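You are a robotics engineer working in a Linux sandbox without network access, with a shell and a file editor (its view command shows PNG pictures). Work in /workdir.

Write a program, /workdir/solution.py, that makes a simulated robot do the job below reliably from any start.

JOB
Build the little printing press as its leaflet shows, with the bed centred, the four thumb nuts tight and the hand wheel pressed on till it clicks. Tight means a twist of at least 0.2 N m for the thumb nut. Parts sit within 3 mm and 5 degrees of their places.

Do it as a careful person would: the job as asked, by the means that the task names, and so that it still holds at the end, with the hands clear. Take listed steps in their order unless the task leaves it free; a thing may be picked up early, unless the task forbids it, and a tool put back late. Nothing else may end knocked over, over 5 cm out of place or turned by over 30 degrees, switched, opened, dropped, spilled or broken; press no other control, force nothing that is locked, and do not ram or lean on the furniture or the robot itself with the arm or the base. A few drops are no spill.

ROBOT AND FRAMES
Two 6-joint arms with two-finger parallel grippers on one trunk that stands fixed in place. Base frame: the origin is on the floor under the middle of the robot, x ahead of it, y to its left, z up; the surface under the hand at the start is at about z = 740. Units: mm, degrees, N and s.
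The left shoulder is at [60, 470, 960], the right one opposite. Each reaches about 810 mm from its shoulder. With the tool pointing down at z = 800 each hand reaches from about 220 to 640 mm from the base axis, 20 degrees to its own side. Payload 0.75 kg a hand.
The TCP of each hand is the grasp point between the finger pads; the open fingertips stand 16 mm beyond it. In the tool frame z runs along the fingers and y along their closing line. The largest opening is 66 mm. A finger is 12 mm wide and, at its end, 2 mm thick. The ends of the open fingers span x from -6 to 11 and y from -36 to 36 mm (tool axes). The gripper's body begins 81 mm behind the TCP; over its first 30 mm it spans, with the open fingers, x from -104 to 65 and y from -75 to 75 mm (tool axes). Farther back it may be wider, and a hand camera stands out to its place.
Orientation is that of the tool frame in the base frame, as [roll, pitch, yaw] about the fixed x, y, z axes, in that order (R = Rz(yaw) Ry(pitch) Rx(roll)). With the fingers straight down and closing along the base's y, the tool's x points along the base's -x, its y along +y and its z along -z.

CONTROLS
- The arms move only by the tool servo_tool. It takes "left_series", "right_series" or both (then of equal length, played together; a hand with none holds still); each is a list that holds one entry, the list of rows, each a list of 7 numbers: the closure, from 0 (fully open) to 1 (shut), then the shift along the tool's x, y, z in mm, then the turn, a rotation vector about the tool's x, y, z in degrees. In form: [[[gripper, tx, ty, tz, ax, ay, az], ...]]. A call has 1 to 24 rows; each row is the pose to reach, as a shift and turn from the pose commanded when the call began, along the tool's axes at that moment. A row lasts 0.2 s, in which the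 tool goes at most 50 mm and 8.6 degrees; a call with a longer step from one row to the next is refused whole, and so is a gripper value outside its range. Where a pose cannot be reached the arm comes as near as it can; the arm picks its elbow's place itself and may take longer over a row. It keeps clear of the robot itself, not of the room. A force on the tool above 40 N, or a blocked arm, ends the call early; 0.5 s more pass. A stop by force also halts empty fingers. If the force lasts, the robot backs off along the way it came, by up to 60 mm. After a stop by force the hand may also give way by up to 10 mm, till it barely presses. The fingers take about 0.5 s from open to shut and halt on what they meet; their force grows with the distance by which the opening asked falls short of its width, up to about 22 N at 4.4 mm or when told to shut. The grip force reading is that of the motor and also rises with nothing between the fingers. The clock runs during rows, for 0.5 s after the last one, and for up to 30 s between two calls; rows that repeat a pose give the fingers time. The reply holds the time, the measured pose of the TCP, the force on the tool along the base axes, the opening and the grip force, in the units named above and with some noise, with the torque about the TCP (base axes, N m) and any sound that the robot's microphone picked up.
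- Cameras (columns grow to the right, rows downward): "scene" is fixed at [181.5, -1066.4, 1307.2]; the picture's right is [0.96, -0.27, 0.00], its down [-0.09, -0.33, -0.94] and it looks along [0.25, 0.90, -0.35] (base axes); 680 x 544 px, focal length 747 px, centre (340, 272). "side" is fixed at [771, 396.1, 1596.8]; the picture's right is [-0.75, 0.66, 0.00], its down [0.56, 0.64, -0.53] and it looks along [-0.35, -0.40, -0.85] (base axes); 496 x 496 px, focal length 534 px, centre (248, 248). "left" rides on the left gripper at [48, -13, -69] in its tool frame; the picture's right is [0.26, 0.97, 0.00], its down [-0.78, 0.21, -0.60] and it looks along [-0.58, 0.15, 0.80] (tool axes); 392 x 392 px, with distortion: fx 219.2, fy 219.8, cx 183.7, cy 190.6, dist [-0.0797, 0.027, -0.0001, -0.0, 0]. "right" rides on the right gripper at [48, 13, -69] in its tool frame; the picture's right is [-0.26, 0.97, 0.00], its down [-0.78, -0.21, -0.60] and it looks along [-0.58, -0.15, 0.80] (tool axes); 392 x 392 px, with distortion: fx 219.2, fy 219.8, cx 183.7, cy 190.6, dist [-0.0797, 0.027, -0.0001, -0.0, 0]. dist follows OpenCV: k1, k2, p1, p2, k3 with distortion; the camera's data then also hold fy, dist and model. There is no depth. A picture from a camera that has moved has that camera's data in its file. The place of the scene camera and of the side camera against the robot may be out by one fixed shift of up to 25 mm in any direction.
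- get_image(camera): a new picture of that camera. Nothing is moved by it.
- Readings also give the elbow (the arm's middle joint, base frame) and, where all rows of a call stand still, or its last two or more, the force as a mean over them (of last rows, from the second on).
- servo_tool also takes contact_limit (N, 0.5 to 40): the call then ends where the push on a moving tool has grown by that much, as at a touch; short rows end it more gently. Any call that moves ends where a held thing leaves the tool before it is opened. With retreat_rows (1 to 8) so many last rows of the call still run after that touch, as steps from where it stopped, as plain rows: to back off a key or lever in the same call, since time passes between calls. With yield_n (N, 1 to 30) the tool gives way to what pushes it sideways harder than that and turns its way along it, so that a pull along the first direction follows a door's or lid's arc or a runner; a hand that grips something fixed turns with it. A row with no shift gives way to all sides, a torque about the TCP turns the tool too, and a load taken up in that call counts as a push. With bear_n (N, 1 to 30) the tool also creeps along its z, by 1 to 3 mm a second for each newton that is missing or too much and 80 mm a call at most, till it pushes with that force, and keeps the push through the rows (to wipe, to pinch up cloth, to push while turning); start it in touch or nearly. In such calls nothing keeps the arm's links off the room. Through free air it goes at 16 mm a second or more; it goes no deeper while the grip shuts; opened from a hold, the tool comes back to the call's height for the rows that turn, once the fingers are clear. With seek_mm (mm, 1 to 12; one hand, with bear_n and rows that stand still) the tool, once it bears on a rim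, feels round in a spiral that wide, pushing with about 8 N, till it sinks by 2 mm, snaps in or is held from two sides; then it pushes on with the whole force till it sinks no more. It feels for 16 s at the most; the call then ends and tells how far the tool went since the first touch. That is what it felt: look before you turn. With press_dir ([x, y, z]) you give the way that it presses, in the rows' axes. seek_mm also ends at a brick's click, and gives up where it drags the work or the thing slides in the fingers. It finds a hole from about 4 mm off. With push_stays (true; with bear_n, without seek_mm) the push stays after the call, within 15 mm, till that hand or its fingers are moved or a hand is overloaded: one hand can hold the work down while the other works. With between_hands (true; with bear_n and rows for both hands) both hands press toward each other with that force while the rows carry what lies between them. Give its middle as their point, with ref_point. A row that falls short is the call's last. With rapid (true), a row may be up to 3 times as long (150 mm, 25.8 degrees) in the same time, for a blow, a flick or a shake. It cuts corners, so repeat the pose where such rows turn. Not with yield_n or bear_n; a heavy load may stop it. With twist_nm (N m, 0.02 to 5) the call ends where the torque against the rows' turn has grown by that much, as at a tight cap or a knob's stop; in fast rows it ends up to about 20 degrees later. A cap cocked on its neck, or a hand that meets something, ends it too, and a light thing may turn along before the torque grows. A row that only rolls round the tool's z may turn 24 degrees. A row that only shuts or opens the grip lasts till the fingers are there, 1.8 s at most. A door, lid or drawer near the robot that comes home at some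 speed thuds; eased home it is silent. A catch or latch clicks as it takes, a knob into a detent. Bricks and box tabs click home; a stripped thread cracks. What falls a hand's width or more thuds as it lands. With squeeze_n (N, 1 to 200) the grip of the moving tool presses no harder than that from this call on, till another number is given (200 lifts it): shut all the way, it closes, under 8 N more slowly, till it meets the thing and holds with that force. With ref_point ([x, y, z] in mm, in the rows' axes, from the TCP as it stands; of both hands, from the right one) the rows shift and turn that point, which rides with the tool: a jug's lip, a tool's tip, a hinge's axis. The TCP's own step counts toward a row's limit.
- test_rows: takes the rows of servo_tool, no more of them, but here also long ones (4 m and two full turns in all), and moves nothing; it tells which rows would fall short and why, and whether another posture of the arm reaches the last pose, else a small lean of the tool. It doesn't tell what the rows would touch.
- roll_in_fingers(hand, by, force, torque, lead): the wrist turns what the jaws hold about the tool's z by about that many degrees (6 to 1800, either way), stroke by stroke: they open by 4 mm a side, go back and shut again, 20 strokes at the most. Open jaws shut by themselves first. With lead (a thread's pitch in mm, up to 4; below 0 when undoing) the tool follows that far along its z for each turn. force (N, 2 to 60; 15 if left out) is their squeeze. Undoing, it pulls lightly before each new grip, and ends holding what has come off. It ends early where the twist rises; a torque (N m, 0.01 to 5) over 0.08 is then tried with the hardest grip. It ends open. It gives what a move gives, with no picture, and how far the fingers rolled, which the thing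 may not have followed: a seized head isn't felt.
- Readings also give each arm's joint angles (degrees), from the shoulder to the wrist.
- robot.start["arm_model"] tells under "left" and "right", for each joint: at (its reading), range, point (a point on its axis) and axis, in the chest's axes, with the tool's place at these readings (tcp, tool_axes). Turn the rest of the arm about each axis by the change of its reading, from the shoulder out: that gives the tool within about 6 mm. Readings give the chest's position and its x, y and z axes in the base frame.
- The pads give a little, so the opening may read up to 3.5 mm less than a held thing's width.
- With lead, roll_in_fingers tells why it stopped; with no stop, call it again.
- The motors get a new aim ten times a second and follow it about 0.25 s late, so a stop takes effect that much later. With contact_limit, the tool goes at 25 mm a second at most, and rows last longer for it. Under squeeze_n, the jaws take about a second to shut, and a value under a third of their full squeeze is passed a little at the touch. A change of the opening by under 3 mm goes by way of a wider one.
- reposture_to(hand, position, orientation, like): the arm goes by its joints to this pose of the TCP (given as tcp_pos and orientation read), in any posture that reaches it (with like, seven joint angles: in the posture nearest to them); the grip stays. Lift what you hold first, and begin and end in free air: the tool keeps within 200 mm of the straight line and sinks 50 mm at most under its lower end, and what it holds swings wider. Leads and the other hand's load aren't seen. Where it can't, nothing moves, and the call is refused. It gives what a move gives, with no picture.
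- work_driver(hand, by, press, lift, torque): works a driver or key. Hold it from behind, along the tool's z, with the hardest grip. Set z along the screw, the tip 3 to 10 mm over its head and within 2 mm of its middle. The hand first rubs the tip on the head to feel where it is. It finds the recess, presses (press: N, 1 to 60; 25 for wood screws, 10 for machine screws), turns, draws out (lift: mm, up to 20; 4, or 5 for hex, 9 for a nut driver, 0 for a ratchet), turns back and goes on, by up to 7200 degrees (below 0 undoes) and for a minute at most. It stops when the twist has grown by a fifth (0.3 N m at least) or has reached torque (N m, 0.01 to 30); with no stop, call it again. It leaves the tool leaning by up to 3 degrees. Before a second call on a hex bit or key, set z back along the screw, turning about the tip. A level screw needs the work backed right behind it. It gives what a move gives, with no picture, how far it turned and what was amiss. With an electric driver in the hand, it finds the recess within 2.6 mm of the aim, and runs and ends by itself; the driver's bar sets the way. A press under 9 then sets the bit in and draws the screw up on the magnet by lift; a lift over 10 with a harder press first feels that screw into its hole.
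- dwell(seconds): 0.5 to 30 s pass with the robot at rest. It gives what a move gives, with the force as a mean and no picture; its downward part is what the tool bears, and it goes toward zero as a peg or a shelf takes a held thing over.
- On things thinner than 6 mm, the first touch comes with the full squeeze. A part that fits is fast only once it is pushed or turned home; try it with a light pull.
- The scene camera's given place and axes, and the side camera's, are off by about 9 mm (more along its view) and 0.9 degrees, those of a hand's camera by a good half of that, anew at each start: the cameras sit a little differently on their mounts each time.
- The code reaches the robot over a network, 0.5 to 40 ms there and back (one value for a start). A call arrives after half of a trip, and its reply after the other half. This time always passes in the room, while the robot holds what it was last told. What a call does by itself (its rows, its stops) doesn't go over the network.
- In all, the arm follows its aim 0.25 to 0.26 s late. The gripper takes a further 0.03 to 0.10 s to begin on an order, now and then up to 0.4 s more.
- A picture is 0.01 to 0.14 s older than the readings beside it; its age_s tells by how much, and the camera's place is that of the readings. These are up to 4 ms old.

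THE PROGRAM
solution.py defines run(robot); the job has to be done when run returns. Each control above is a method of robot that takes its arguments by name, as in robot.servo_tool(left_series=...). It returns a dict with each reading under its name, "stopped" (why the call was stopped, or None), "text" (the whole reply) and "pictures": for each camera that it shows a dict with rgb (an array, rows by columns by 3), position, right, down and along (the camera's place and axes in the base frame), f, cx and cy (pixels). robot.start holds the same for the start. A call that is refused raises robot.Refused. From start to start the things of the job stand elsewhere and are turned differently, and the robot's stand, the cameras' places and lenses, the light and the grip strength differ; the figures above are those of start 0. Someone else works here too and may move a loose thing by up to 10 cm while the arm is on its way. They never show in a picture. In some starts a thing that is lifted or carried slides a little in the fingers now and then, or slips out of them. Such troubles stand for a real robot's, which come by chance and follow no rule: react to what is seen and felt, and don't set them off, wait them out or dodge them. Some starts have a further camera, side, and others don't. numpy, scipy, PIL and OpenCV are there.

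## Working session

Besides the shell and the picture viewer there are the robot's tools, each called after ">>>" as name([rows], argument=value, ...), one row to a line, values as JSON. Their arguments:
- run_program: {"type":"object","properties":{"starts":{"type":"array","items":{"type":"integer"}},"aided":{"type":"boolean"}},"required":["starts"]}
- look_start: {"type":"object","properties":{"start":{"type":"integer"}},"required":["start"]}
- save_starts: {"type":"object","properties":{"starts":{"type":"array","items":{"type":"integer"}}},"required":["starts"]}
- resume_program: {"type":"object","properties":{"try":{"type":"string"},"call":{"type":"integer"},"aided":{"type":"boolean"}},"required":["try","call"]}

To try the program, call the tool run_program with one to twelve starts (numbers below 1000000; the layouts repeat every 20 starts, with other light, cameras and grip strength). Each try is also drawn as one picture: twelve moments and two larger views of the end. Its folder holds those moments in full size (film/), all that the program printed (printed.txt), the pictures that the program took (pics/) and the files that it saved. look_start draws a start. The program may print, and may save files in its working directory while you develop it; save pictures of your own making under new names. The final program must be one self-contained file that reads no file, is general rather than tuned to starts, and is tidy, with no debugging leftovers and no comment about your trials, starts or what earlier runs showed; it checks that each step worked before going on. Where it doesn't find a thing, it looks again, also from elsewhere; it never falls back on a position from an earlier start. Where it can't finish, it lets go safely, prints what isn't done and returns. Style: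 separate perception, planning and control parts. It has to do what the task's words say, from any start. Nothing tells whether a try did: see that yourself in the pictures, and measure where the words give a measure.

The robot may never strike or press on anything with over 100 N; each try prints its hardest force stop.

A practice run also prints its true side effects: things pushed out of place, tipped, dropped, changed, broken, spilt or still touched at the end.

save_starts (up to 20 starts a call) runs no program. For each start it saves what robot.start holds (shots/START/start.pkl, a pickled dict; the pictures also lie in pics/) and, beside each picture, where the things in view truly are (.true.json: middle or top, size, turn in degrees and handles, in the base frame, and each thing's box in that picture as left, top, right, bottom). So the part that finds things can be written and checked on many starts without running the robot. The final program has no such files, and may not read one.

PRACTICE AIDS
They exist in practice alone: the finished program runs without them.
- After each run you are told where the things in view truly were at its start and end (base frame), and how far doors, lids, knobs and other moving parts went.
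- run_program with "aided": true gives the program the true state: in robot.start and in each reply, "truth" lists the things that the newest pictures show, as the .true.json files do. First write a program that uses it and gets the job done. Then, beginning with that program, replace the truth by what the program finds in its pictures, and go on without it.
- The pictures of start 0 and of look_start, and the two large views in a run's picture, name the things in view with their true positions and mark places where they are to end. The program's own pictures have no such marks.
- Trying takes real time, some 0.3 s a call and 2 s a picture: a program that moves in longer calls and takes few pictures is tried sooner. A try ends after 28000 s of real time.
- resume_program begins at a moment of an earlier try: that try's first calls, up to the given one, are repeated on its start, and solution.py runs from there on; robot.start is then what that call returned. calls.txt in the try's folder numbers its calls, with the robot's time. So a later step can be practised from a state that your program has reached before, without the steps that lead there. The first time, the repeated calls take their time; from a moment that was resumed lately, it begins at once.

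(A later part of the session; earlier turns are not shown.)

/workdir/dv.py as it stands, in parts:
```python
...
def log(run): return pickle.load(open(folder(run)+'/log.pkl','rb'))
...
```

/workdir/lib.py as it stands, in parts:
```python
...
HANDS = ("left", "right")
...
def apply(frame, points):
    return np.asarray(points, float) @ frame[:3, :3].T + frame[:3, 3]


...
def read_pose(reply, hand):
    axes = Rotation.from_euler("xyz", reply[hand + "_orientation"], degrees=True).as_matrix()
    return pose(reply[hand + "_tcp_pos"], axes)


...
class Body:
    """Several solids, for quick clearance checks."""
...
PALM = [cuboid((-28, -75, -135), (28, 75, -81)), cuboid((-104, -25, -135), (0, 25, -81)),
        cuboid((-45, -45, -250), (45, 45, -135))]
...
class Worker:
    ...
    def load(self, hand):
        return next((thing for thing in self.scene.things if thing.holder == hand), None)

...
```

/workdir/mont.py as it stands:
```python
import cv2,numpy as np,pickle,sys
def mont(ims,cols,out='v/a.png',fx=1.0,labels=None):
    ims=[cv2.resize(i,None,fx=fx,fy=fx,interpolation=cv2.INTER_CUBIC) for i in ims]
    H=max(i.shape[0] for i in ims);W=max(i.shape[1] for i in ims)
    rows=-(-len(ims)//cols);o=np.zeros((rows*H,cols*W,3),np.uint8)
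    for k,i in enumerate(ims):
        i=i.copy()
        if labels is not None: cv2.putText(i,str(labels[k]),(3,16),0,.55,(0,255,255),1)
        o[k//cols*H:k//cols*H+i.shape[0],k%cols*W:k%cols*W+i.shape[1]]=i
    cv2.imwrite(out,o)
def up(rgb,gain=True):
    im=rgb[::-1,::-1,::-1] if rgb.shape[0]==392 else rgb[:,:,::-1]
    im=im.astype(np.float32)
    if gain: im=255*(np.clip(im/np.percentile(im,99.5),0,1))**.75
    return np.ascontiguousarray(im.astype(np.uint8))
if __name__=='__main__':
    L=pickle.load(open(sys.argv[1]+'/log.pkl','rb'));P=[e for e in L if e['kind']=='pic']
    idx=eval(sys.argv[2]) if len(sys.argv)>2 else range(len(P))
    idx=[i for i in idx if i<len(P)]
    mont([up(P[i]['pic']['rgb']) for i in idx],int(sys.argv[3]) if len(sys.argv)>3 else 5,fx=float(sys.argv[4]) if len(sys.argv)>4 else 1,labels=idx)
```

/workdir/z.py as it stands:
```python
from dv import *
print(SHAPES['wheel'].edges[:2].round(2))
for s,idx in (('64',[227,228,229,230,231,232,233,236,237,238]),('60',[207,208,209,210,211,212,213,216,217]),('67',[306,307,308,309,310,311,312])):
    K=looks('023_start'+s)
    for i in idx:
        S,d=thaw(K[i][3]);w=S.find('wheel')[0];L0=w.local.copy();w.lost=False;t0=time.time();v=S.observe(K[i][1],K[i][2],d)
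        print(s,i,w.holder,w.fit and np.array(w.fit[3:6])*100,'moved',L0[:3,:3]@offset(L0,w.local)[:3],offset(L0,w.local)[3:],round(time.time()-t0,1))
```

```bash
cd /workdir; cat dv.py tc.py st1.py st2.py lk.py; cat mk.sh
```

```text
import sys,pickle,json,glob,time
import numpy as np
exec(open('/workdir/lib.py').read()+open('/workdir/src/y_rec.py').read().split('_observe =')[0],globals())
import mont
np.set_printoptions(suppress=True,linewidth=220,precision=1)
KIND={'press base':'base','black saddle block':'saddle','white spacer block':'spacer','red clamp block':'clamp','bed rest':'rest','press bed':'bed','thumb nut':'nut','black roller':'black roller','silver roller':'silver roller'}
def truths(T):
    out=[]
    for t in T:
        k=KIND.get(t['name'])
        if not k: continue
        c=np.array(t['centre'],float);yaw=t['yaw']+(90 if k=='rest' else 0)
        if k=='base': c[2]-=61
        elif abs(c[2]-740-STANDING[k])<1.1: c[2]=740+STANDING[k]
        if k=='silver roller': c+=rot(Z*yaw)@[0,-20.5,0]
        out.append((k,pose(c,rot(Z*yaw))))
    return out
def draw(S,view,hand,fx=2,plain=False):
    im=cv2.resize(np.ascontiguousarray(mont.up(view.rgb)[::-1,::-1]),None,fx=fx,fy=fx,interpolation=cv2.INTER_CUBIC)
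    def dots(P,col):
        if not plain:
            for p in view.pixels(P): cv2.circle(im,tuple((((p+.5)*fx-.5)*8).astype(int)),7 if fx>1.4 else 4,col,-1,16,3)
    P=apply(inverse(S.mount(hand)),finger_outline(S.linkages[hand].width)[:,:3]);dots(P[view.shows(P)],(255,255,0))
    for t in S.things:
        seen=inverse(S.camera(hand))@S.frame(t);rows,_=S.visibility(view,t.shape,S.screens(hand,t))(seen)
        dots(apply(seen,rows[:,:3]),(0,0,255) if t.lost else (0,255,0) if t.fit else (255,0,255))
    return np.ascontiguousarray(im[::-1,::-1])
def compare(S,T,show=True):
    TT=truths(T);A=[];B=[];nm=[];Yw=[]
    for t in S.things:
        c=[M for k,M in TT if k==t.kind]
        if c:
            F=S.frame(t);M=min(c,key=lambda M:np.linalg.norm(M[:3,3]-F[:3,3]));A.append(F[:3,3]);B.append(M[:3,3]);nm.append(t.kind+'?'*int(t.lost));Yw.append(0 if t.kind=='nut' else wrapped(heading(F[:3,0])-heading(M[:3,0]),180))
    A,B=np.array(A),np.array(B);d=A-B;m=np.median(d,0)
    ok=np.linalg.norm(d-m,axis=1)<15;Rr=Rotation.align_vectors(A[ok]-A[ok].mean(0),B[ok]-B[ok].mean(0))[0];e=A-A[ok].mean(0)-Rr.apply(B-B[ok].mean(0));ya=Rr.as_rotvec(degrees=True)[2]
    miss=[k for k in COUNTS for i in range(COUNTS[k]-len(S.find(k)))]
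    if show: print('shift',m.round(1),'rms %.1f'%np.sqrt(np.median((e**2).sum(1))),'bad',[(n,x.round(1).tolist(),round(float(y-ya),1)) for n,x,y in zip(nm,e,Yw) if np.linalg.norm(x)>2.5 or abs(y-ya)>2.5 or '?' in n],'missing',miss)
def folder(run): return sorted(glob.glob('/workdir/runs/'+run+'*'))[0]
def log(run): return pickle.load(open(folder(run)+'/log.pkl','rb'))
def state(run,n): return thaw(open(folder(run)+f'/state{n}.pkl','rb').read())
TT={h:[] for h in HANDS}
def looks(run):
    K=pickle.load(open(folder(run)+'/looks.pkl','rb'))
    for h in HANDS: TT[h]=[]
    for n,h,p,data in K[:12]:
        S,d=_thaw(data)
        if hasattr(S,'table_tones'): break
        l=S.linkages[h];l.angles=l.solve(camera_pose(p)@inverse(S.mounts[h]),l.angles,true=False);v=View(p);v.classify(S.bare_table(v,h),TT[h])
    return K
thaw0=thaw
def thaw(data,robot=None):
    x=thaw0(data,robot);S=x[0] if isinstance(x,tuple) else x.scene
    if not hasattr(S,'table_tones'): S.table_tones={h:list(TT[h]) for h in HANDS}
    return x
def replay(entry):
    n,h,p,data=entry;S,d=thaw(data);v=S.observe(h,p,d);return S,v,h
def fits(S): return ' '.join(f'{t.kind[:6]}{"" if t.holder is None else "*"}:{t.fit.support:.2f}/{t.fit.likeness:.2f}' if t.fit else t.kind[:6]+'?' for t in S.things if t.fit or t.lost)
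"""tc.py RUN from to: short call log"""
from dv import *
L=log(sys.argv[1]);a,b=int(sys.argv[2]),int(sys.argv[3]);o=int(sys.argv[4]) if len(sys.argv)>4 else 0
for i in range(a,min(b,len(L)+o)):
    n,k,r=L[i-o]
    if n=='get_image': print(i,'pic',k['camera']);continue
    hs=[h for h in HANDS if h+'_series' in k or k.get('hand')==h] or HANDS
    print(i,n[:5],r['clock'],*[(h[0],len(k[h+'_series'][0]) if h+'_series' in k else '',r[h+'_tcp_pos'],r[h+'_force'],r[h+'_gripper_width'],r[h+'_gripper_force']) for h in hs],r['stopped'] or '',r.get('heard',''))
"""stats of the support at the ends"""
import dv
from dv import *
src=open('lib.py').read()
i=src.index('class View:');j=src.index('class Fit(')
code=src[i:j].replace('''        return Fit(nudged(frame, step),''','''        endwise = rim * slopes[:, 1] ** 2 / (motion[:, :, 1] ** 2).sum(1)
        ENDS[support] = (endwise @ found / endwise.sum(), 4 * endwise.sum())
        return Fit(nudged(frame, step),''')
dv.ENDS={};exec(code,dv.__dict__)
out=[]
for s in sys.argv[1].split():
    K=looks('024_start'+s)
    for i,e in enumerate(K):
        if i>135 and i%9: continue
        if i%3 and i>14: continue
        dv.ENDS.clear();S,v,h=replay(e)
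        for t in S.things:
            if t.fit: out.append((s,i,t.kind,'hand' if t.holder in HANDS else 'base' if t.holder else 'loose',t.fit.support,*dv.ENDS[t.fit.support],t.fit.length,np.linalg.norm(t.fit.frame[:3,3])))
pickle.dump(out,open(f'/tmp/st1_{sys.argv[1][:2]}.pkl','wb'))
"""which way up: differential evidence"""
from dv import *
def evidence(S,v,h,t):
    seen=t.fit.frame;vis=S.visibility(v,t.shape,S.screens(h,t));out=[];m=[]
    for turn in (0,180):
        F=seen@pose(axes=rot(Y*turn));rows,_=vis(F)
        mid=np.abs(rows[:,1])<7.6 if t.kind!='rest' else np.abs(rows[:,2])>16.5
        rows=rows[mid]
        if len(rows)<2: out.append((0,0));m.append(0);continue
        px,nr,ln,_=v.trace(rows,F)
        gaps,con=v.edges(px,nr,2);found=(np.abs(gaps)<1.1)&(con>0.025);w=rows[:,9]*np.minimum(ln*2.5/4,1.5)
        sheets=np.round(np.arctan2(nr[:,1],nr[:,0])*6/np.pi)%6
        c=sample(v.creases(1),(px.clip(0,v.size-1)+np.outer(sheets,(0,v.size)))[None])[0]
        out.append((w@(2*found-1),w@(2*np.minimum(c,1)-1)))
        f=v.fit(vis,t.shape.colour,F,spreads(.3,.3,.3,.3,.3,.3));m.append(f.merit if f else 0)
    return np.r_[np.subtract(out[0],out[1]),m[0]-m[1]]
R={}
for s in sys.argv[1].split():
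    K=looks('024_start'+s)
    for i,e in enumerate(K[:150]):
        S,d=thaw(e[3]);h=e[1];cam=camera_pose(e[2])
        if not any(t.kind in('saddle','clamp','rest') and not isinstance(t.holder,Thing) and np.linalg.norm(S.frame(t)[:3,3]-cam[:3,3])<210 for t in S.things): continue
        S,v,h=replay(e)
        for t in S.things:
            if t.kind in('saddle','clamp','rest') and t.fit and not isinstance(t.holder,Thing) and np.linalg.norm(t.fit.frame[:3,3])<230 and t.fit.share>0.5:
                ev=evidence(S,v,h,t);R.setdefault((t.kind,t.holder is not None),[]).append((s,i,round(np.linalg.norm(t.fit.frame[:3,3])),ev))
                if s=='71' and t.kind=='saddle': print(i,t.holder,S.frame(t)[:3,3],round(np.linalg.norm(t.fit.frame[:3,3])),ev)
for k in sorted(R):
    E=np.array([r[3] for r in R[k] if r[0]!='71'])
    if len(E): print(k,len(E),'min',E.min(0),'p10',np.percentile(E,10,0),'med',np.median(E,0),'neg',(E<0).sum(0))
"""lk.py RUN "indices or c<call>" cols fx [plain]: redo looks with the current lib and draw them"""
from dv import *
K=looks(sys.argv[1]);idx=eval(sys.argv[2]);cols=int(sys.argv[3]) if len(sys.argv)>3 else 4;fx=float(sys.argv[4]) if len(sys.argv)>4 else 1
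ims=[];lab=[]
for i in idx:
    if i>=len(K): continue
    S,v,h=replay(K[i]);ims.append(draw(S,v,h,fx,len(sys.argv)>5));lab.append(f'{i%len(K)} c{K[i][0]} {h[0]}');print(lab[-1],fits(S))
mont.mont(ims,cols,labels=lab)
#!/bin/sh
# usage: mk.sh [dev tail]; without one, builds the final program (note(...) lines are dropped)
cd /workdir
cat src/[a-x]_*.py > lib.py
if [ -n "$1" ]; then cat lib.py src/y_rec.py "$@" > solution.py; else grep -v '^ *note(' lib.py > solution.py; fi
python3 -m py_compile solution.py
```

```bash
cd /workdir; cat > /tmp/a.py <<'E'
from dv import *
L=log('024_start75')
for i in (196,197,198,199,203,204):
    print(i,L[i][1]);print(L[i][2]['text'][:1500]);print([k for k in L[i][2]])
E
PYTHONPATH=. python /tmp/a.py
```

```text
Traceback (most recent call last):
  File "/tmp/a.py", line 1, in <module>
    from dv import *
  File "/workdir/dv.py", line 3, in <module>
    exec(open('/workdir/lib.py').read()+open('/workdir/src/y_rec.py').read().split('_observe =')[0],globals())
    ~~~~^^^^^^^^^^^^^^^^^^^^^^^^^^^^^^^^^^^^^^^^^^^^^^^^^^^^^^^^^^^^^^^^^^^^^^^^^^^^^^^^^^^^^^^^^^^^^^^^^^^^^^
  File "<string>", line 12, in <module>
ModuleNotFoundError: No module named 'cv2'
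```

```bash
cd /workdir; cp /tmp/a.py z.py; python z.py
```

```text
196 {'right_series': [[[1.0, 0.22705938048950713, 0.09962648610473934, -0.0002668434307224743, -0.028576205730009737, 0.06514544435141673, 0.006203014582597963]]]}
clock: 302.6
left_tcp_pos: [220.1, 372.3, 979.0]
left_orientation: [-177.9, 7.8, -177.5]
left_force: [0.7, 0.5, 0.1]
left_moment: [0.01, -0.01, 0.0]
left_gripper_width: 30.0
left_gripper_force: 0.0
left_joint angles: [34.5, -37.0, 0.0, 138.3, -3.1, 71.2, 37.7]
left_elbow: [-49.3, 544.3, 1237.5]
right_tcp_pos: [294.4, 8.4, 800.5]
right_orientation: [-142.4, 4.1, -101.5]
right_force: [0.4, 3.8, 1.1]
right_moment: [-0.16, -0.04, -0.06]
right_gripper_width: 30.9
right_gripper_force: 30.7
right_joint angles: [77.1, 45.7, 0.0, 78.5, -44.7, 59.8, 24.7]
right_elbow: [115.5, -221.3, 1126.7]
right joints allow a turn about the tool's z of: [150.0, -40.0]
chest position: [0.0, 0.1, 960.0]
chest axes: [[1.0, 0.0, 0.0], [0.0, 1.0, 0.0], [0.0, 0.0, 1.0]]
['stopped', 'text', 'clock', 'left_tcp_pos', 'left_orientation', 'left_force', 'left_moment', 'left_gripper_width', 'left_gripper_force', 'left_joint angles', 'left_elbow', 'right_tcp_pos', 'right_orientation', 'right_force', 'right_moment', 'right_gripper_width', 'right_gripper_force', 'right_joint angles', 'right_elbow', "right joints allow a turn about the tool's z of", 'chest position', 'chest axes']
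197 {'right_series': [[[1.0, -0.8812060136518625, 3.9905081846956136, 1.752772337595161, 0.24811099878403164, -0.6296139664902118, -0.14586586695464673], [1.0, -0.3163726144482837, 5.737387051761971, 3.667562037249809, 0.3682985064592584, -0.7404189616728041, -0.15287102588965512]]]}
clock: 303.6
left_tcp_pos: [220.1, 372.3, 979.0]
left_orientation: [-177.9, 7.8, -177.5]
left_force: [1.3, -0.4, -0.2]
left_moment: [-0.01, 0.02, 0.03]
left_gripper_width: 30.0
left_gripper_force: 0.0
left_joint angles: [34.5, -37.0, 0.0, 138.3, -3.1, 71.2, 37.7]
left_elbow: [-49.3, 544.3, 1237.5]
right_tcp_pos: [294.4, 8.3, 800.3]
right_orientation: [-142.4, 4.1, -101.6]
right_force: [-0.9, -5.6, 3.3]
right_moment: [-0.03, -0.02, 0.01]
right_gripper_width: 30.9
right_gripper_force: 31.3
right_joint angles: [77.1, 45.7, 0.0, 78.5, -44.7, 59.8, 24.8]
right_elbow: [115.5, -221.3, 1126.7]
right hand out of reach, approached as far as the arm can: row 2 (row 2: the arm would meet the robot's body; short by 5.0 mm and 1.0 degrees)
right joints allow a turn about the tool's z of: [150.0, -10.0]
chest position: [0.0, 0.1, 960.0]
chest axes: [[1.0, 0.0, 0.0], [0.0, 1.0, 0.0], [0.0, 0.0, 1.0]]
['stopped', 'text', 'clock', 'left_tcp_pos', 'left_orientation', 'left_force', 'left_moment', 'left_gripper_width', 'left_gripper_force', 'left_joint angles', 'left_elbow', 'right_tcp_pos', 'right_orientation', 'right_force', 'right_moment', 'right_gripper_width', 'right_gripper_force', 'right_joint angles', 'right_elbow', 'right hand out of reach, approached as far as the arm can', "right joints allow a turn about the tool's z of", 'chest position', 'chest axes']
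198 {'right_series': [[[1.0, 2.5875594799659467, 5.887006296134587, 4.530138220573633, 0.10498072581840417, 0.10674755106081812, -0.5596445275286515], [1.0, 3.164637750304095, 7.686382975245579, 6.50762429612945, 0.17510212787759355, 0.010533878805767798, -0.5948088208472827], [1.0, 3.7421996050842807, 9.486014945332954, 8.485236228485576, 0.24514141735841294, -0.08545770937417017, -0.6298025810983531]]]}
clock: 304.4
left_tcp_pos: [220.1, 372.3, 979.0]
left_orientation: [-177.9, 7.8, -177.5]
left_force: [1.1, -0.4, 0.1]
left_moment: [0.01, 0.01, -0.02]
left_gripper_width: 30.0
left_gripper_force: 0.1
left_joint angles: [34.5, -37.0, 0.0, 138.3, -3.1, 71.2, 37.7]
left_elbow: [-49.3, 544.3, 1237.5]
right_tcp_pos: [294.4, 8.3, 800.2]
right_orientation: [-142.4, 4.1, -101.6]
right_force: [-0.2, -4.7, 3.2]
right_moment: [-0.02, 0.02, -0.02]
right_gripper_width: 30.9
right_gripper_force: 30.7
right_joint angles: [77.1, 45.7, 0.0, 78.5, -44.7, 59.8, 24.8]
right_elbow: [115.5, -221.3, 1126.7]
right hand out of reach, approached as far as the arm can: row 1 (row 1: the arm would meet the robot's body; short by 7.0 mm and 1.0 degrees)
right joints allow a turn about the tool's z of: [150.0, -10.0]
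chest position: [0.0, 0.1, 960.0]
chest axes: [[1.0, 0.0, 0.0], [0.0, 1.0, 0.0], [0.0, 0.0, 1.0]]
['stopped', 'text', 'clock', 'left_tcp_pos', 'left_orientation', 'left_force', 'left_moment', 'left_gripper_width', 'left_gripper_force', 'left_joint angles', 'left_elbow', 'right_tcp_pos', 'right_orientation', 'right_force', 'right_moment', 'right_gripper_width', 'right_gripper_force', 'right_joint angles', 'right_elbow', 'right hand out of reach, approached as far as the arm can', "right joints allow a turn about the tool's z of", 'chest position', 'chest axes']
199 {'right_series': [[[1.0, -2.3561095350512318, -7.406746500853387, -11.744197441986216, 0.3304296219732072, -0.8539198010529184, 0.16226597509953633], [1.0, -2.32440105691245, -9.474007033943622, -14.635896705452922, 0.43717993045715314, -0.9400303163086607, 0.14951495202299595], [1.0, -2.261729749985051, -11.473054408602934, -17.526428992700346, 0.5242490144250234, -1.0172152676126793, 0.14899229925325808]]]}
clock: 305.5
left_tcp_pos: [220.1, 372.3, 979.0]
left_orientation: [-177.9, 7.8, -177.5]
left_force: [0.1, -0.6, -0.7]
left_moment: [-0.01, 0.02, -0.01]
left_gripper_width: 30.0
left_gripper_force: 0.1
left_joint angles: [34.5, -37.0, 0.0, 138.3, -3.1, 71.2, 37.7]
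left_elbow: [-49.3, 544.3, 1237.5]
right_tcp_pos: [293.5, 5.2, 805.5]
right_orientation: [-142.1, 3.5, -101.2]
right_force: [4.8, 15.5, -10.4]
right_moment: [0.23, 0.06, 0.2]
right_gripper_width: 30.9
right_gripper_force: 31.2
right_joint angles: [77.2, 44.8, 0.0, 79.3, -44.8, 60.3, 24.1]
right_elbow: [117.0, -222.9, 1132.3]
right joints allow a turn about the tool's z of: [150.0, -200.0]
chest position: [0.0, 0.1, 960.0]
chest axes: [[1.0, 0.0, 0.0], [0.0, 1.0, 0.0], [0.0, 0.0, 1.0]]
['stopped', 'text', 'clock', 'left_tcp_pos', 'left_orientation', 'left_force', 'left_moment', 'left_gripper_width', 'left_gripper_force', 'left_joint angles', 'left_elbow', 'right_tcp_pos', 'right_orientation', 'right_force', 'right_moment', 'right_gripper_width', 'right_gripper_force', 'right_joint angles', 'right_elbow', "right joints allow a turn about the tool's z of", 'chest position', 'chest axes']
203 {'right_series': [[[1.0, -1.5391214021148016, 1.341925857606384, 5.3901011401287064, -0.022753202201470465, -0.17210647381464303, 0.31245125524339395], [1.0, -2.0143938621932733, 3.196128464242747, 8.210308345329054, -0.122654086519395, -0.26889054578942334, 0.4327408851076279], [1.0, -2.4892478202349793, 5.050074142516678, 11.03021017394343, -0.2224603374189992, -0.3655454499792978, 0.5531817294984622]]]}
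clock: 308.5
left_tcp_pos: [220.1, 372.3, 979.0]
left_orientation: [-177.9, 7.8, -177.5]
left_force: [0.7, -0.2, -0.5]
left_moment: [0.01, 0.03, 0.0]
left_gripper_width: 30.0
left_gripper_force: 0.1
left_joint angles: [34.5, -37.0, 0.0, 138.3, -3.1, 71.2, 37.7]
left_elbow: [-50.5, 541.6, 1233.2]
right_tcp_pos: [292.8, 5.9, 803.6]
right_orientation: [-141.8, 3.8, -100.9]
right_force: [-1.9, -3.2, 3.2]
right_moment: [-0.3, 0.04, -0.27]
right_gripper_width: 30.9
right_gripper_force: 31.7
right_joint angles: [77.4, 44.9, 0.0, 79.6, -45.4, 59.8, 24.8]
right_elbow: [113.7, -220.3, 1128.8]
right hand out of reach, approached as far as the arm can: row 1 (row 1: the arm would meet the robot's body; short by 5.0 mm and 0.0 degrees)
right joints allow a turn about the tool's z of: [150.0, -10.0]
chest position: [0.0, 0.1, 960.0]
chest axes: [[1.0, 0.0, 0.0], [0.0, 1.0, 0.0], [0.0, 0.0, 1.0]]
['stopped', 'text', 'clock', 'left_tcp_pos', 'left_orientation', 'left_force', 'left_moment', 'left_gripper_width', 'left_gripper_force', 'left_joint angles', 'left_elbow', 'right_tcp_pos', 'right_orientation', 'right_force', 'right_moment', 'right_gripper_width', 'right_gripper_force', 'right_joint angles', 'right_elbow', 'right hand out of reach, approached as far as the arm can', "right joints allow a turn about the tool's z of", 'chest position', 'chest axes']
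204 {'right_series': [[[1.0, -2.0174775788081973, 0.860879555964857, 5.0064814596875635, -0.01616518390700257, -0.17585044042923942, 0.3606410893403305], [1.0, -2.979369839890637, 2.232299757831015, 7.440432946123337, -0.10898173713460158, -0.276807892879024, 0.5295470483964039], [1.0, -3.9410293633403484, 3.6033445454178263, 9.874206814557283, -0.20166215537610369, -0.37770001973269507, 0.6985678133224364]]]}
clock: 309.3
left_tcp_pos: [220.1, 372.3, 979.0]
left_orientation: [-177.9, 7.8, -177.5]
left_force: [-0.6, 0.5, 0.0]
left_moment: [-0.01, 0.01, -0.02]
left_gripper_width: 30.0
left_gripper_force: 0.1
left_joint angles: [34.5, -37.0, 0.0, 138.3, -3.1, 71.2, 37.7]
left_elbow: [-50.5, 541.6, 1233.2]
right_tcp_pos: [292.7, 5.9, 803.5]
right_orientation: [-141.8, 3.8, -100.9]
right_force: [0.0, -4.0, 3.2]
right_moment: [-0.28, 0.09, -0.25]
right_gripper_width: 30.9
right_gripper_force: 31.2
right_joint angles: [77.4, 44.9, 0.0, 79.6, -45.4, 59.8, 24.8]
right_elbow: [113.7, -220.3, 1128.8]
right hand out of reach, approached as far as the arm can: row 1 (row 1: the arm would meet the robot's body; short by 5.0 mm and 0.0 degrees)
right joints allow a turn about the tool's z of: [150.0, -10.0]
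chest position: [0.0, 0.1, 960.0]
chest axes: [[1.0, 0.0, 0.0], [0.0, 1.0, 0.0], [0.0, 0.0, 1.0]]
['stopped', 'text', 'clock', 'left_tcp_pos', 'left_orientation', 'left_force', 'left_moment', 'left_gripper_width', 'left_gripper_force', 'left_joint angles', 'left_elbow', 'right_tcp_pos', 'right_orientation', 'right_force', 'right_moment', 'right_gripper_width', 'right_gripper_force', 'right_joint angles', 'right_elbow', 'right hand out of reach, approached as far as the arm can', "right joints allow a turn about the tool's z of", 'chest position', 'chest axes']
```

```bash
cd /workdir; cat > z.py <<'E'
from dv import *
import os,collections
C=collections.Counter()
for f in sorted(glob.glob('runs/*/log.pkl')):
    try: L=pickle.load(open(f,'rb'))
    except Exception as e: continue
    last=None
    for i,(n,k,r) in enumerate(L):
        if not isinstance(r,dict): continue
        for line in r.get('text','').split('\n'):
            if 'out of reach' in line:
                why=re.sub(r'row \d+|short by.*','',line.split('(',1)[-1])
                C[why]+=1
                h=line.split()[0]
                if 'body' in line and h in HANDS:
                    T=read_pose(r,h);key=tuple((T[:3,3]/15).round())
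                    if key!=last:
                        w=apply(T,(0,0,-199.7))
                        P=Body(PALM);c=apply(T,P.corners);low=c[c[:,2]<900]
                        print(f.split('/')[1],i,h,T[:3,3],'z',T[:3,2].round(2).tolist(),'x',T[:3,0].round(2).tolist(),'wrist',w,'elbow',r[h+'_elbow'],'minx',c[c[:,0].argmin()],line.split('short by')[-1][:14])
                    last=key
print(C)
E
python z.py; python - <<'E'
import pickle
s=pickle.load(open('/workdir/shots/0/start.pkl','rb'));print([k for k in s]); print({k:v for k,v in s['arm_model'].items() if k not in('left','right')}); print(s['arm_model']['right'].keys())
E
```

```text
['stopped', 'text', 'clock', 'left_tcp_pos', 'left_orientation', 'left_force', 'left_moment', 'left_gripper_width', 'left_gripper_force', 'left_joint angles', 'left_elbow', 'right_tcp_pos', 'right_orientation', 'right_force', 'right_moment', 'right_gripper_width', 'right_gripper_force', 'right_joint angles', 'right_elbow', 'chest position', 'chest axes', 'pictures', 'arm_model']
{}
dict_keys(['at', 'range', 'point', 'axis', 'slides', 'tcp', 'tool_axes'])Traceback (most recent call last):
  File "/workdir/z.py", line 8, in <module>
    for i,(n,k,r) in enumerate(L):
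          ^^^^^^^
ValueError: not enough values to unpack (expected 3, got 2)
```

View /workdir/start0/pics/000_scene.png

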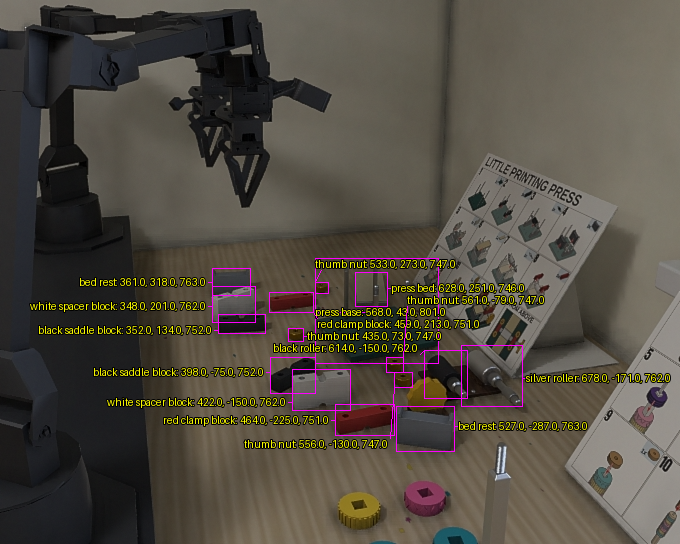

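```bash
cd /workdir; sed -i 's/for i,(n,k,r) in enumerate(L):/for i,(*_,r) in enumerate(L):/' z.py; python z.py
```

```text
015_start54 74 right [304.   12.3 812.8] z [0.68, -0.05, -0.73] x [-0.06, -1.0, 0.01] wrist [167.9  21.9 958.6] elbow [110.8, -219.1, 1128.3] minx [ 98.2 -19.  965.1]  5.0 mm and 1.
018_start40 75 left [220.8 200.1 794.4] z [0.01, 0.0, -1.0] x [-0.47, 0.88, -0.01] wrist [218.5 200.  994.1] elbow [126.6, 353.1, 1233.5] minx [139.8 189.7 928.5]  4.0 mm and 0.
018_start40 76 left [220.8 204.4 795. ] z [0.01, 0.01, -1.0] x [-0.47, 0.88, 0.0] wrist [219.3 202.8 994.7] elbow [127.5, 355.8, 1236.6] minx [140.4 193.1 929.3]  4.0 mm and 0.
018_start42 381 left [231.7 174.  762.9] z [0.01, 0.02, -1.0] x [-0.51, 0.86, 0.01] wrist [230.1 170.6 962.6] elbow [149.3, 315.2, 1211.7] minx [151.7 157.9 897. ]  4.0 mm and 0.
024_start75 197 right [294.4   8.3 800.3] z [0.61, -0.07, -0.79] x [-0.2, -0.98, -0.07] wrist [172.8  21.7 958.1] elbow [115.5, -221.3, 1126.7] minx [ 98.6  -9.8 967.3]  5.0 mm and 1.
024_start75 201 right [292.7   5.9 805.6] z [0.62, -0.07, -0.79] x [-0.19, -0.98, -0.07] wrist [169.7  18.9 962.4] elbow [114.6, -221.7, 1134.3] minx [ 95.8 -13.3 971.1]  4.0 mm and 0.
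024_start75 210 right [294.6   7.5 799.5] z [0.61, -0.07, -0.79] x [-0.2, -0.98, -0.07] wrist [173.5  20.6 957.7] elbow [119.0, -224.0, 1128.8] minx [ 99.4 -11.1 967.1]  3.0 mm and 0.
024_start75 214 right [293.6   8.3 805.3] z [0.62, -0.05, -0.78] x [-0.19, -0.98, -0.08] wrist [170.2  19.2 961.9] elbow [116.7, -223.1, 1129.8] minx [ 96.2 -13.1 970. ]  5.0 mm and 0.
024_start75 225 right [293.3   8.  799.2] z [0.61, -0.07, -0.79] x [-0.19, -0.98, -0.06] wrist [172.3  21.1 957.5] elbow [119.4, -218.9, 1126.9] minx [ 98.5 -11.1 967.2]  6.0 mm and 0.
024_start75 247 right [294.3   9.4 803.5] z [0.62, -0.06, -0.78] x [-0.2, -0.98, -0.08] wrist [170.9  20.6 960.1] elbow [116.3, -225.1, 1128.8] minx [ 96.7 -11.3 968.1]  4.0 mm and 1.
024_start75 253 right [292.2   6.8 802.8] z [0.61, -0.06, -0.79] x [-0.19, -0.98, -0.07] wrist [170.3  18.2 960.6] elbow [117.1, -224.1, 1133.2] minx [ 96.5 -14.2 969.6]  3.0 mm and 1.
024_start75 256 right [297.5   9.6 792.4] z [0.62, -0.06, -0.78] x [-0.19, -0.98, -0.08] wrist [173.6  21.3 948.6] elbow [116.0, -217.0, 1122.7] minx [ 99.5 -10.7 956.6]  6.0 mm and 0.
024_start75 263 right [293.7   6.5 798.9] z [0.62, -0.07, -0.78] x [-0.2, -0.98, -0.07] wrist [170.7  19.6 955.6] elbow [112.8, -220.2, 1126.4] minx [ 96.5 -12.2 964.2]  9.0 mm and 1.
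024_start75 287 right [293.9   9.2 800. ] z [0.62, -0.06, -0.79] x [-0.19, -0.98, -0.07] wrist [171.   21.1 956.9] elbow [116.0, -219.9, 1126.5] minx [ 97.  -11.2 965.4]  4.0 mm and 1.
024_start75 297 right [295.4   7.  796.4] z [0.62, -0.06, -0.78] x [-0.19, -0.98, -0.08] wrist [171.8  18.6 952.8] elbow [116.7, -220.8, 1125.9] minx [ 97.7 -13.4 960.9]  4.0 mm and 0.
024_start75 304 right [294.1   8.  801.5] z [0.62, -0.07, -0.78] x [-0.19, -0.98, -0.07] wrist [170.8  21.1 958.1] elbow [118.4, -223.5, 1128.5] minx [ 96.9 -11.1 966.7]  5.0 mm and 0.
024_start75 351 right [295.8  11.5 783.6] z [0.62, -0.07, -0.78] x [-0.2, -0.98, -0.07] wrist [172.1  26.  939.7] elbow [118.0, -211.7, 1115.4] minx [ 97.7  -5.3 948. ]  26.0 mm and 1
Counter({": the arm would meet the robot's body; ": 55, ': joint 6 at its end (1 is at the shoulder); ': 3, ': the arm is stretched; ': 1})
```

```bash
cd /workdir; cat > z.py <<'E'
from dv import *
import os,collections
P=Body(PALM)
def gap(T):
    c=apply(T,P.corners);c=np.vstack([(a*s+b*(1-s)) for a in c[:8] for b in c[:8] for s in np.linspace(0,1,9)])
    return np.maximum(c[:,0]-148,c[:,2]-868).min()
for f in sorted(glob.glob('runs/02[34]*/log.pkl'))+glob.glob('runs/018_start4[02]/log.pkl')+glob.glob('runs/015_start54/log.pkl'):
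    L=pickle.load(open(f,'rb'));ok=[];bad=[]
    for i,(*_,r) in enumerate(L):
        for h in HANDS:
            if h+'_tcp_pos' in r and r[h+'_tcp_pos'][0]<330 and r[h+'_tcp_pos'][2]<860:
                T=read_pose(r,h);(bad if 'meet the robot' in r['text'] and h+' hand out' in r['text'] else ok).append((round(gap(T),1),i,h[0],T[:3,3].round().tolist(),T[:3,2].round(2).tolist()))
    print(f.split('/')[1],'ok',sorted(ok)[:1],'bad',[b[0] for b in sorted(bad)][::4])
E
python z.py; grep -h "== 1 saddle" -A1 runs/024*/notes.txt | grep pick
```

```text
023_start60 ok [(np.float64(12.1), 188, 'r', [298.0, 16.0, 816.0], [0.58, -0.07, -0.81])] bad []
023_start61 ok [(np.float64(3.8), 208, 'r', [289.0, 27.0, 822.0], [0.61, -0.09, -0.79])] bad []
023_start62 ok [(np.float64(8.2), 230, 'r', [293.0, 38.0, 822.0], [0.6, -0.12, -0.79])] bad []
023_start63 ok [(np.float64(66.4), 42, 'r', [281.0, -44.0, 806.0], [-0.13, 0.59, -0.79])] bad []
023_start64 ok [(np.float64(0.5), 197, 'r', [274.0, 13.0, 817.0], [0.56, -0.05, -0.83])] bad []
023_start65 ok [(np.float64(8.6), 189, 'r', [289.0, 5.0, 818.0], [0.57, -0.05, -0.82])] bad []
023_start66 ok [(np.float64(6.9), 197, 'r', [288.0, 0.0, 810.0], [0.54, -0.11, -0.83])] bad []
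023_start67 ok [(np.float64(1.3), 245, 'r', [288.0, 11.0, 820.0], [0.64, -0.07, -0.77])] bad []
024_start68 ok [(np.float64(0.7), 161, 'r', [283.0, 34.0, 825.0], [0.64, -0.02, -0.77])] bad []
024_start69 ok [(np.float64(1.0), 343, 'r', [268.0, 90.0, 838.0], [0.6, -0.13, -0.79])] bad []
024_start70 ok [(np.float64(0.9), 185, 'r', [282.0, 13.0, 821.0], [0.6, -0.06, -0.79])] bad []
024_start71 ok [(np.float64(7.9), 270, 'r', [285.0, 109.0, 828.0], [0.58, 0.07, -0.81])] bad []
024_start72 ok [(np.float64(-0.4), 228, 'r', [282.0, 24.0, 818.0], [0.61, -0.02, -0.79])] bad []
024_start73 ok [(np.float64(4.8), 223, 'r', [288.0, 19.0, 818.0], [0.6, -0.04, -0.8])] bad []
024_start74 ok [(np.float64(7.3), 186, 'r', [283.0, 10.0, 826.0], [0.58, -0.11, -0.81])] bad []
024_start75 ok [(np.float64(-2.1), 236, 'r', [292.0, 7.0, 808.0], [0.62, -0.06, -0.79])] bad [np.float64(-1.2), np.float64(-1.1), np.float64(-0.6), np.float64(-0.2), np.float64(0.1), np.float64(0.2), np.float64(0.3), np.float64(0.7), np.float64(1.3), np.float64(3.0)]
024_start76 ok [(np.float64(8.3), 184, 'r', [289.0, 8.0, 829.0], [0.62, -0.06, -0.78])] bad []
024_start77 ok [(np.float64(2.4), 162, 'r', [287.0, 16.0, 815.0], [0.6, -0.06, -0.79])] bad []
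018_start42 ok [(np.float64(2.9), 380, 'l', [231.0, 173.0, 770.0], [0.01, 0.01, -1.0])] bad [np.float64(4.0)]
018_start40 ok [(np.float64(6.4), 77, 'l', [220.0, 205.0, 794.0], [0.0, 0.01, -1.0])] bad [np.float64(6.5)]
015_start54 ok [(np.float64(7.3), 70, 'r', [304.0, 11.0, 815.0], [0.68, -0.06, -0.73])] bad [np.float64(6.4), np.float64(7.7), np.float64(9.4), np.float64(9.6)]
pick right black roller [ 609.5 -153.1  761.8] tilt 24 32 30.8 219.4
pick right black roller [ 618.4 -141.6  761.5] tilt 31 32 34.5 401.9
pick right black roller [ 622.7 -140.8  761. ] tilt 24 32 33.2 258.6
pick right black roller [ 602.9 -168.6  761.4] tilt 18 32 31.4 313.6
pick right black roller [ 609.7 -156.7  762. ] tilt 24 32 33.3 305.2
pick right black roller [ 611.3 -150.7  760.6] tilt 22 32 32.3 303.9
pick right black roller [ 618.  -138.6  761.5] tilt 24 32 30.9 252.1
pick right black roller [ 624.3 -142.5  761.2] tilt 24 32 30.9 287.8
pick right black roller [ 622.4 -147.2  761. ] tilt 30 32 34.5 243.9
pick right black roller [ 615.8 -146.1  761.1] tilt 24 32 33.7 213.7
```

```bash
cd /workdir; grep -n "pick right black roller" -A16 runs/024_start69/notes.txt | cut -c1-150 | head -60; python tc.py 024_start69 236 275 | cut -c1-170
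```

```text
41:pick right black roller [ 618.4 -141.6  761.5] tilt 31 32 34.5 401.9
42-peck black roller [0. 0.] [-4.7  3.  16.3  0.8 -0.2  1.5]
43-   slide 6.5 None [-5.7  3.4 13.7  0.6  0.4  1.6] [7.7, 16.6, 12.8]
44-   slide 9.2 3.5 [-3.4  2.3 16.   0.4  2.3 -0.2] [14.2, 31.0, 1.3]
45-peck black roller [0. 0.] [-4.4 -7.8 12.2 -0.2 -0.1  1.5]
46-   slide 6.5 None [-4.3 -7.4 11.8 -0.3 -0.2  1.4] [-14.2, 1.8, 25.1]
47-   slide 7.3 3.5 [-4.6 -7.6  9.  -0.3  0.2  1.8] [-13.5, 8.2, 26.3]
48-   slide 4.5 3.5 [-4.5 -7.   5.  -0.1  0.5  2.7] [-11.9, 17.1, 26.3]
49-   slide 0.5 3.5 [-4.1 -7.   3.6  0.2  0.2  3.4] [-1.2, -3.5, -0.8]
50-peck black roller [0. 0.] [-6.7 -4.9 19.5  0.1  0.6  2. ]
51-   slide 6.5 None [-7.1 -5.1 16.4  0.   0.7  1.8] [-12.0, -13.0, 29.0]
52-   slide 11.9 3.5 [-4.8 -4.9  4.6  0.3 -0.2  2.9] [-4.4, 14.6, 21.7]
53-   slide 0.1 -1.0 [-1.7 -4.5  3.3 -0.5  0.7  3. ] [-1.5, 21.4, 9.2]
54-peck black roller [0. 0.] [ 1.  -3.2  8.2  0.5 -0.3 -0.6]
55-   slide 6.5 None [ 1.  -2.9  8.   0.3 -0.4 -0.4] [-7.6, 8.1, 12.3]
56-   slide 3.5 1.5 [ 0.6 -2.8  6.4  0.3 -1.   0.7] [-12.4, -1.3, 21.6]
57-peck black roller [-0.  0.] [ 1.7  0.2 10.6  0.9 -0.3 -0.2]
--
94:pick right black roller [ 272.4 -321.9  755.8] tilt 9 32 31.0 681.0
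95-peck black roller [0. 0.] [ 0.3 -0.6 10.1  1.5 -0.2 -0.1]
96-   slide 6.5 None [-1.   0.9  7.2  0.1  0.4  0.1] [-1.0, -1.4, 3.1]
97-   slide 2.7 0.7 [ 1.   0.3  0.8 -0.   0.1 -0.1] [-2.3, -7.7, 3.3]
98-   slide -3.2 -1.0 [0.6 0.5 0.6 0.2 0.1 0.1] [-4.5, -13.5, 6.9]
99-seated black roller [ 0.8  0.4 -0.4  0.   0.3  0.3] [87.7 63.6 95.4] 700.3
100-== 2 black roller call 486 clock 700.3 real 1088
101-pick left rest [506.6 392.6 762.6] tilt 0 20 19.1 713.0
102-peck rest [0. 0.] [ 0.5 -0.1 13.5 -0.1 -0.6  0.1]
103-   slide 8.5 None [ 1.2  3.3  9.7  0.6 -0.6  0.1] [-1.6, 1.7, 2.9]
104-   slide 5.2 1.2 [ 1.6  3.8  9.2  0.6 -0.4  0.2] [-11.1, 18.4, 7.1]
105-peck rest [0. 0.] [-1.7 -1.4 12.  -0.3 -0.2  0.1]
106-   slide 8.5 None [-0.4  2.3 10.7  0.2 -0.2  0. ] [-12.3, 18.7, 0.8]
107-   slide 6.2 2.2 [-0.2  3.1  9.   0.6 -0.2  0. ] [9.0, -12.1, 9.0]
108-peck rest [1.3 0. ] [ 1.9  0.4 12.3 -0.4 -0.3  0.1]
109-   slide 8.5 None [ 0.5 -0.1  9.2 -0.1  0.2  0. ] [4.2, -4.3, 6.6]
110-   slide 4.7 0.7 [ 1.4  0.5  9.2  0.1  0.1 -0.4] [5.5, -8.2, 13.3]
236 servo 382.1 ('r', 16, [565.9, -188.3, 854.4], [-19.8, -11.7, 1.0], 66.0, 0.1)  
237 pic right
238 servo 389.5 ('r', 15, [579.7, -135.7, 815.5], [13.7, 12.7, -6.4], 66.0, 0.0)  
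239 pic right
240 servo 391.4 ('r', 3, [593.5, -135.5, 794.5], [-15.6, -11.7, 3.4], 41.9, 0.1)  
241 pic right
242 servo 393.0 ('r', 1, [599.2, -133.6, 797.3], [-12.7, -9.8, 4.4], 41.9, 0.0)  
243 servo 393.7 ('r', 1, [597.3, -135.4, 793.9], [-8.8, -7.0, 3.1], 41.9, 0.1)  
244 servo 395.7 ('r', 6, [610.4, -134.5, 772.7], [-16.1, -10.1, 8.7], 42.8, 2.4)  
245 servo 396.4 ('r', 1, [609.9, -134.2, 770.8], [-16.3, -11.3, 7.5], 42.4, 0.4)  
246 servo 401.9 ('r', 1, [607.4, -134.0, 769.3], [-18.4, -11.1, 10.5], 34.5, 25.9)  
247 servo 403.3 ('r', 4, [607.6, -136.8, 798.0], [13.5, 11.0, -7.9], 30.7, 25.9)  
248 pic right
249 servo 407.4 ('r', 15, [317.9, 23.3, 910.9], [6.2, 21.4, -5.5], 30.7, 26.0)  
250 pic right
251 servo 409.6 ('r', 5, [279.6, 70.4, 930.4], [-3.9, -26.5, -3.6], 30.7, 26.9)  
252 pic right
253 servo 411.8 ('r', 5, [321.1, 24.0, 917.4], [6.6, 23.6, -3.5], 30.7, 26.0)  
254 pic right
255 servo 414.0 ('r', 5, [281.8, 67.4, 936.3], [-4.1, -26.9, -3.1], 30.7, 26.0)  
256 pic right
257 servo 416.0 ('r', 5, [320.1, 23.2, 915.2], [6.6, 25.2, -3.3], 30.7, 26.2)  
258 pic right
259 servo 418.4 ('r', 5, [279.8, 70.3, 936.8], [-4.6, -25.5, -3.5], 30.7, 26.1)  
260 pic right
261 servo 422.5 ('r', 15, [323.6, 25.9, 817.6], [0.6, 8.3, 7.6], 30.7, 25.8)  
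262 pic right
263 servo 424.8 ('r', 5, [324.6, 28.5, 814.0], [2.8, 5.9, 11.5], 30.7, 26.3)  
264 servo 425.5 ('r', 1, [324.3, 26.3, 809.0], [2.2, 0.2, 11.6], 31.1, 25.2)  
265 servo 426.2 ('r', 1, [323.8, 26.2, 808.2], [3.0, -1.4, 14.0], 31.1, 25.8)  
266 servo 427.0 ('r', 1, [324.2, 27.0, 806.6], [9.4, 19.4, 12.3], 31.1, 26.0)  
267 servo 427.7 ('r', 1, [323.9, 27.1, 805.8], [4.1, 1.7, 11.9], 31.2, 26.3)  
268 servo 428.9 ('r', 3, [324.5, 27.9, 803.4], [7.7, 16.6, 12.8], 31.5, 25.7)  
269 servo 430.3 ('r', 4, [323.6, 25.6, 806.3], [14.2, 31.0, 1.3], 31.8, 26.3)  
270 servo 431.4 ('r', 3, [323.5, 23.5, 811.4], [8.2, 8.4, -2.3], 31.8, 25.9)  
271 pic right
272 servo 435.0 ('r', 11, [279.0, 79.7, 820.3], [-6.1, -24.3, 6.1], 31.1, 26.3)  
273 pic right
274 servo 438.1 ('r', 8, [319.5, 17.7, 905.1], [5.6, 22.7, -4.4], 31.1, 25.9)  
```

```bash
cd /workdir; python lk.py 024_start69 "[69,70,71,72,73,74,75,76]" 4 1.1
```

```text
69 c235 r base:0.95/0.80 wheel:0.76/0.62 nut:0.74/0.85 saddle*:0.98/0.40 black ? silver:0.66/0.23
70 c237 r wheel:0.85/0.66 nut:0.78/0.78 nut:0.87/0.79 black :0.91/0.46 silver:0.83/0.37
71 c239 r nut:0.86/0.69 bed:0.84/0.50 nut:1.00/0.81 black :0.92/0.42 silver:0.78/0.28
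72 c241 r bed:0.88/0.49 nut:1.00/0.80 black :0.92/0.46 silver:0.69/0.27
73 c248 r bed:0.92/0.48 black *:0.95/0.60 silver:0.67/0.39
74 c250 r spacer:0.89/0.32 bed:0.89/0.53 rest:0.96/0.68 black *:0.95/0.55 silver:0.76/0.26 saddle*:1.00/0.60
75 c252 r base:0.84/0.72 rest:0.94/0.68 black *:0.94/0.53 saddle*:0.93/0.46
76 c254 r spacer:0.79/0.27 bed:0.97/0.59 rest:0.95/0.66 black *:0.94/0.57 silver:0.73/0.23 saddle*:1.00/0.56
```

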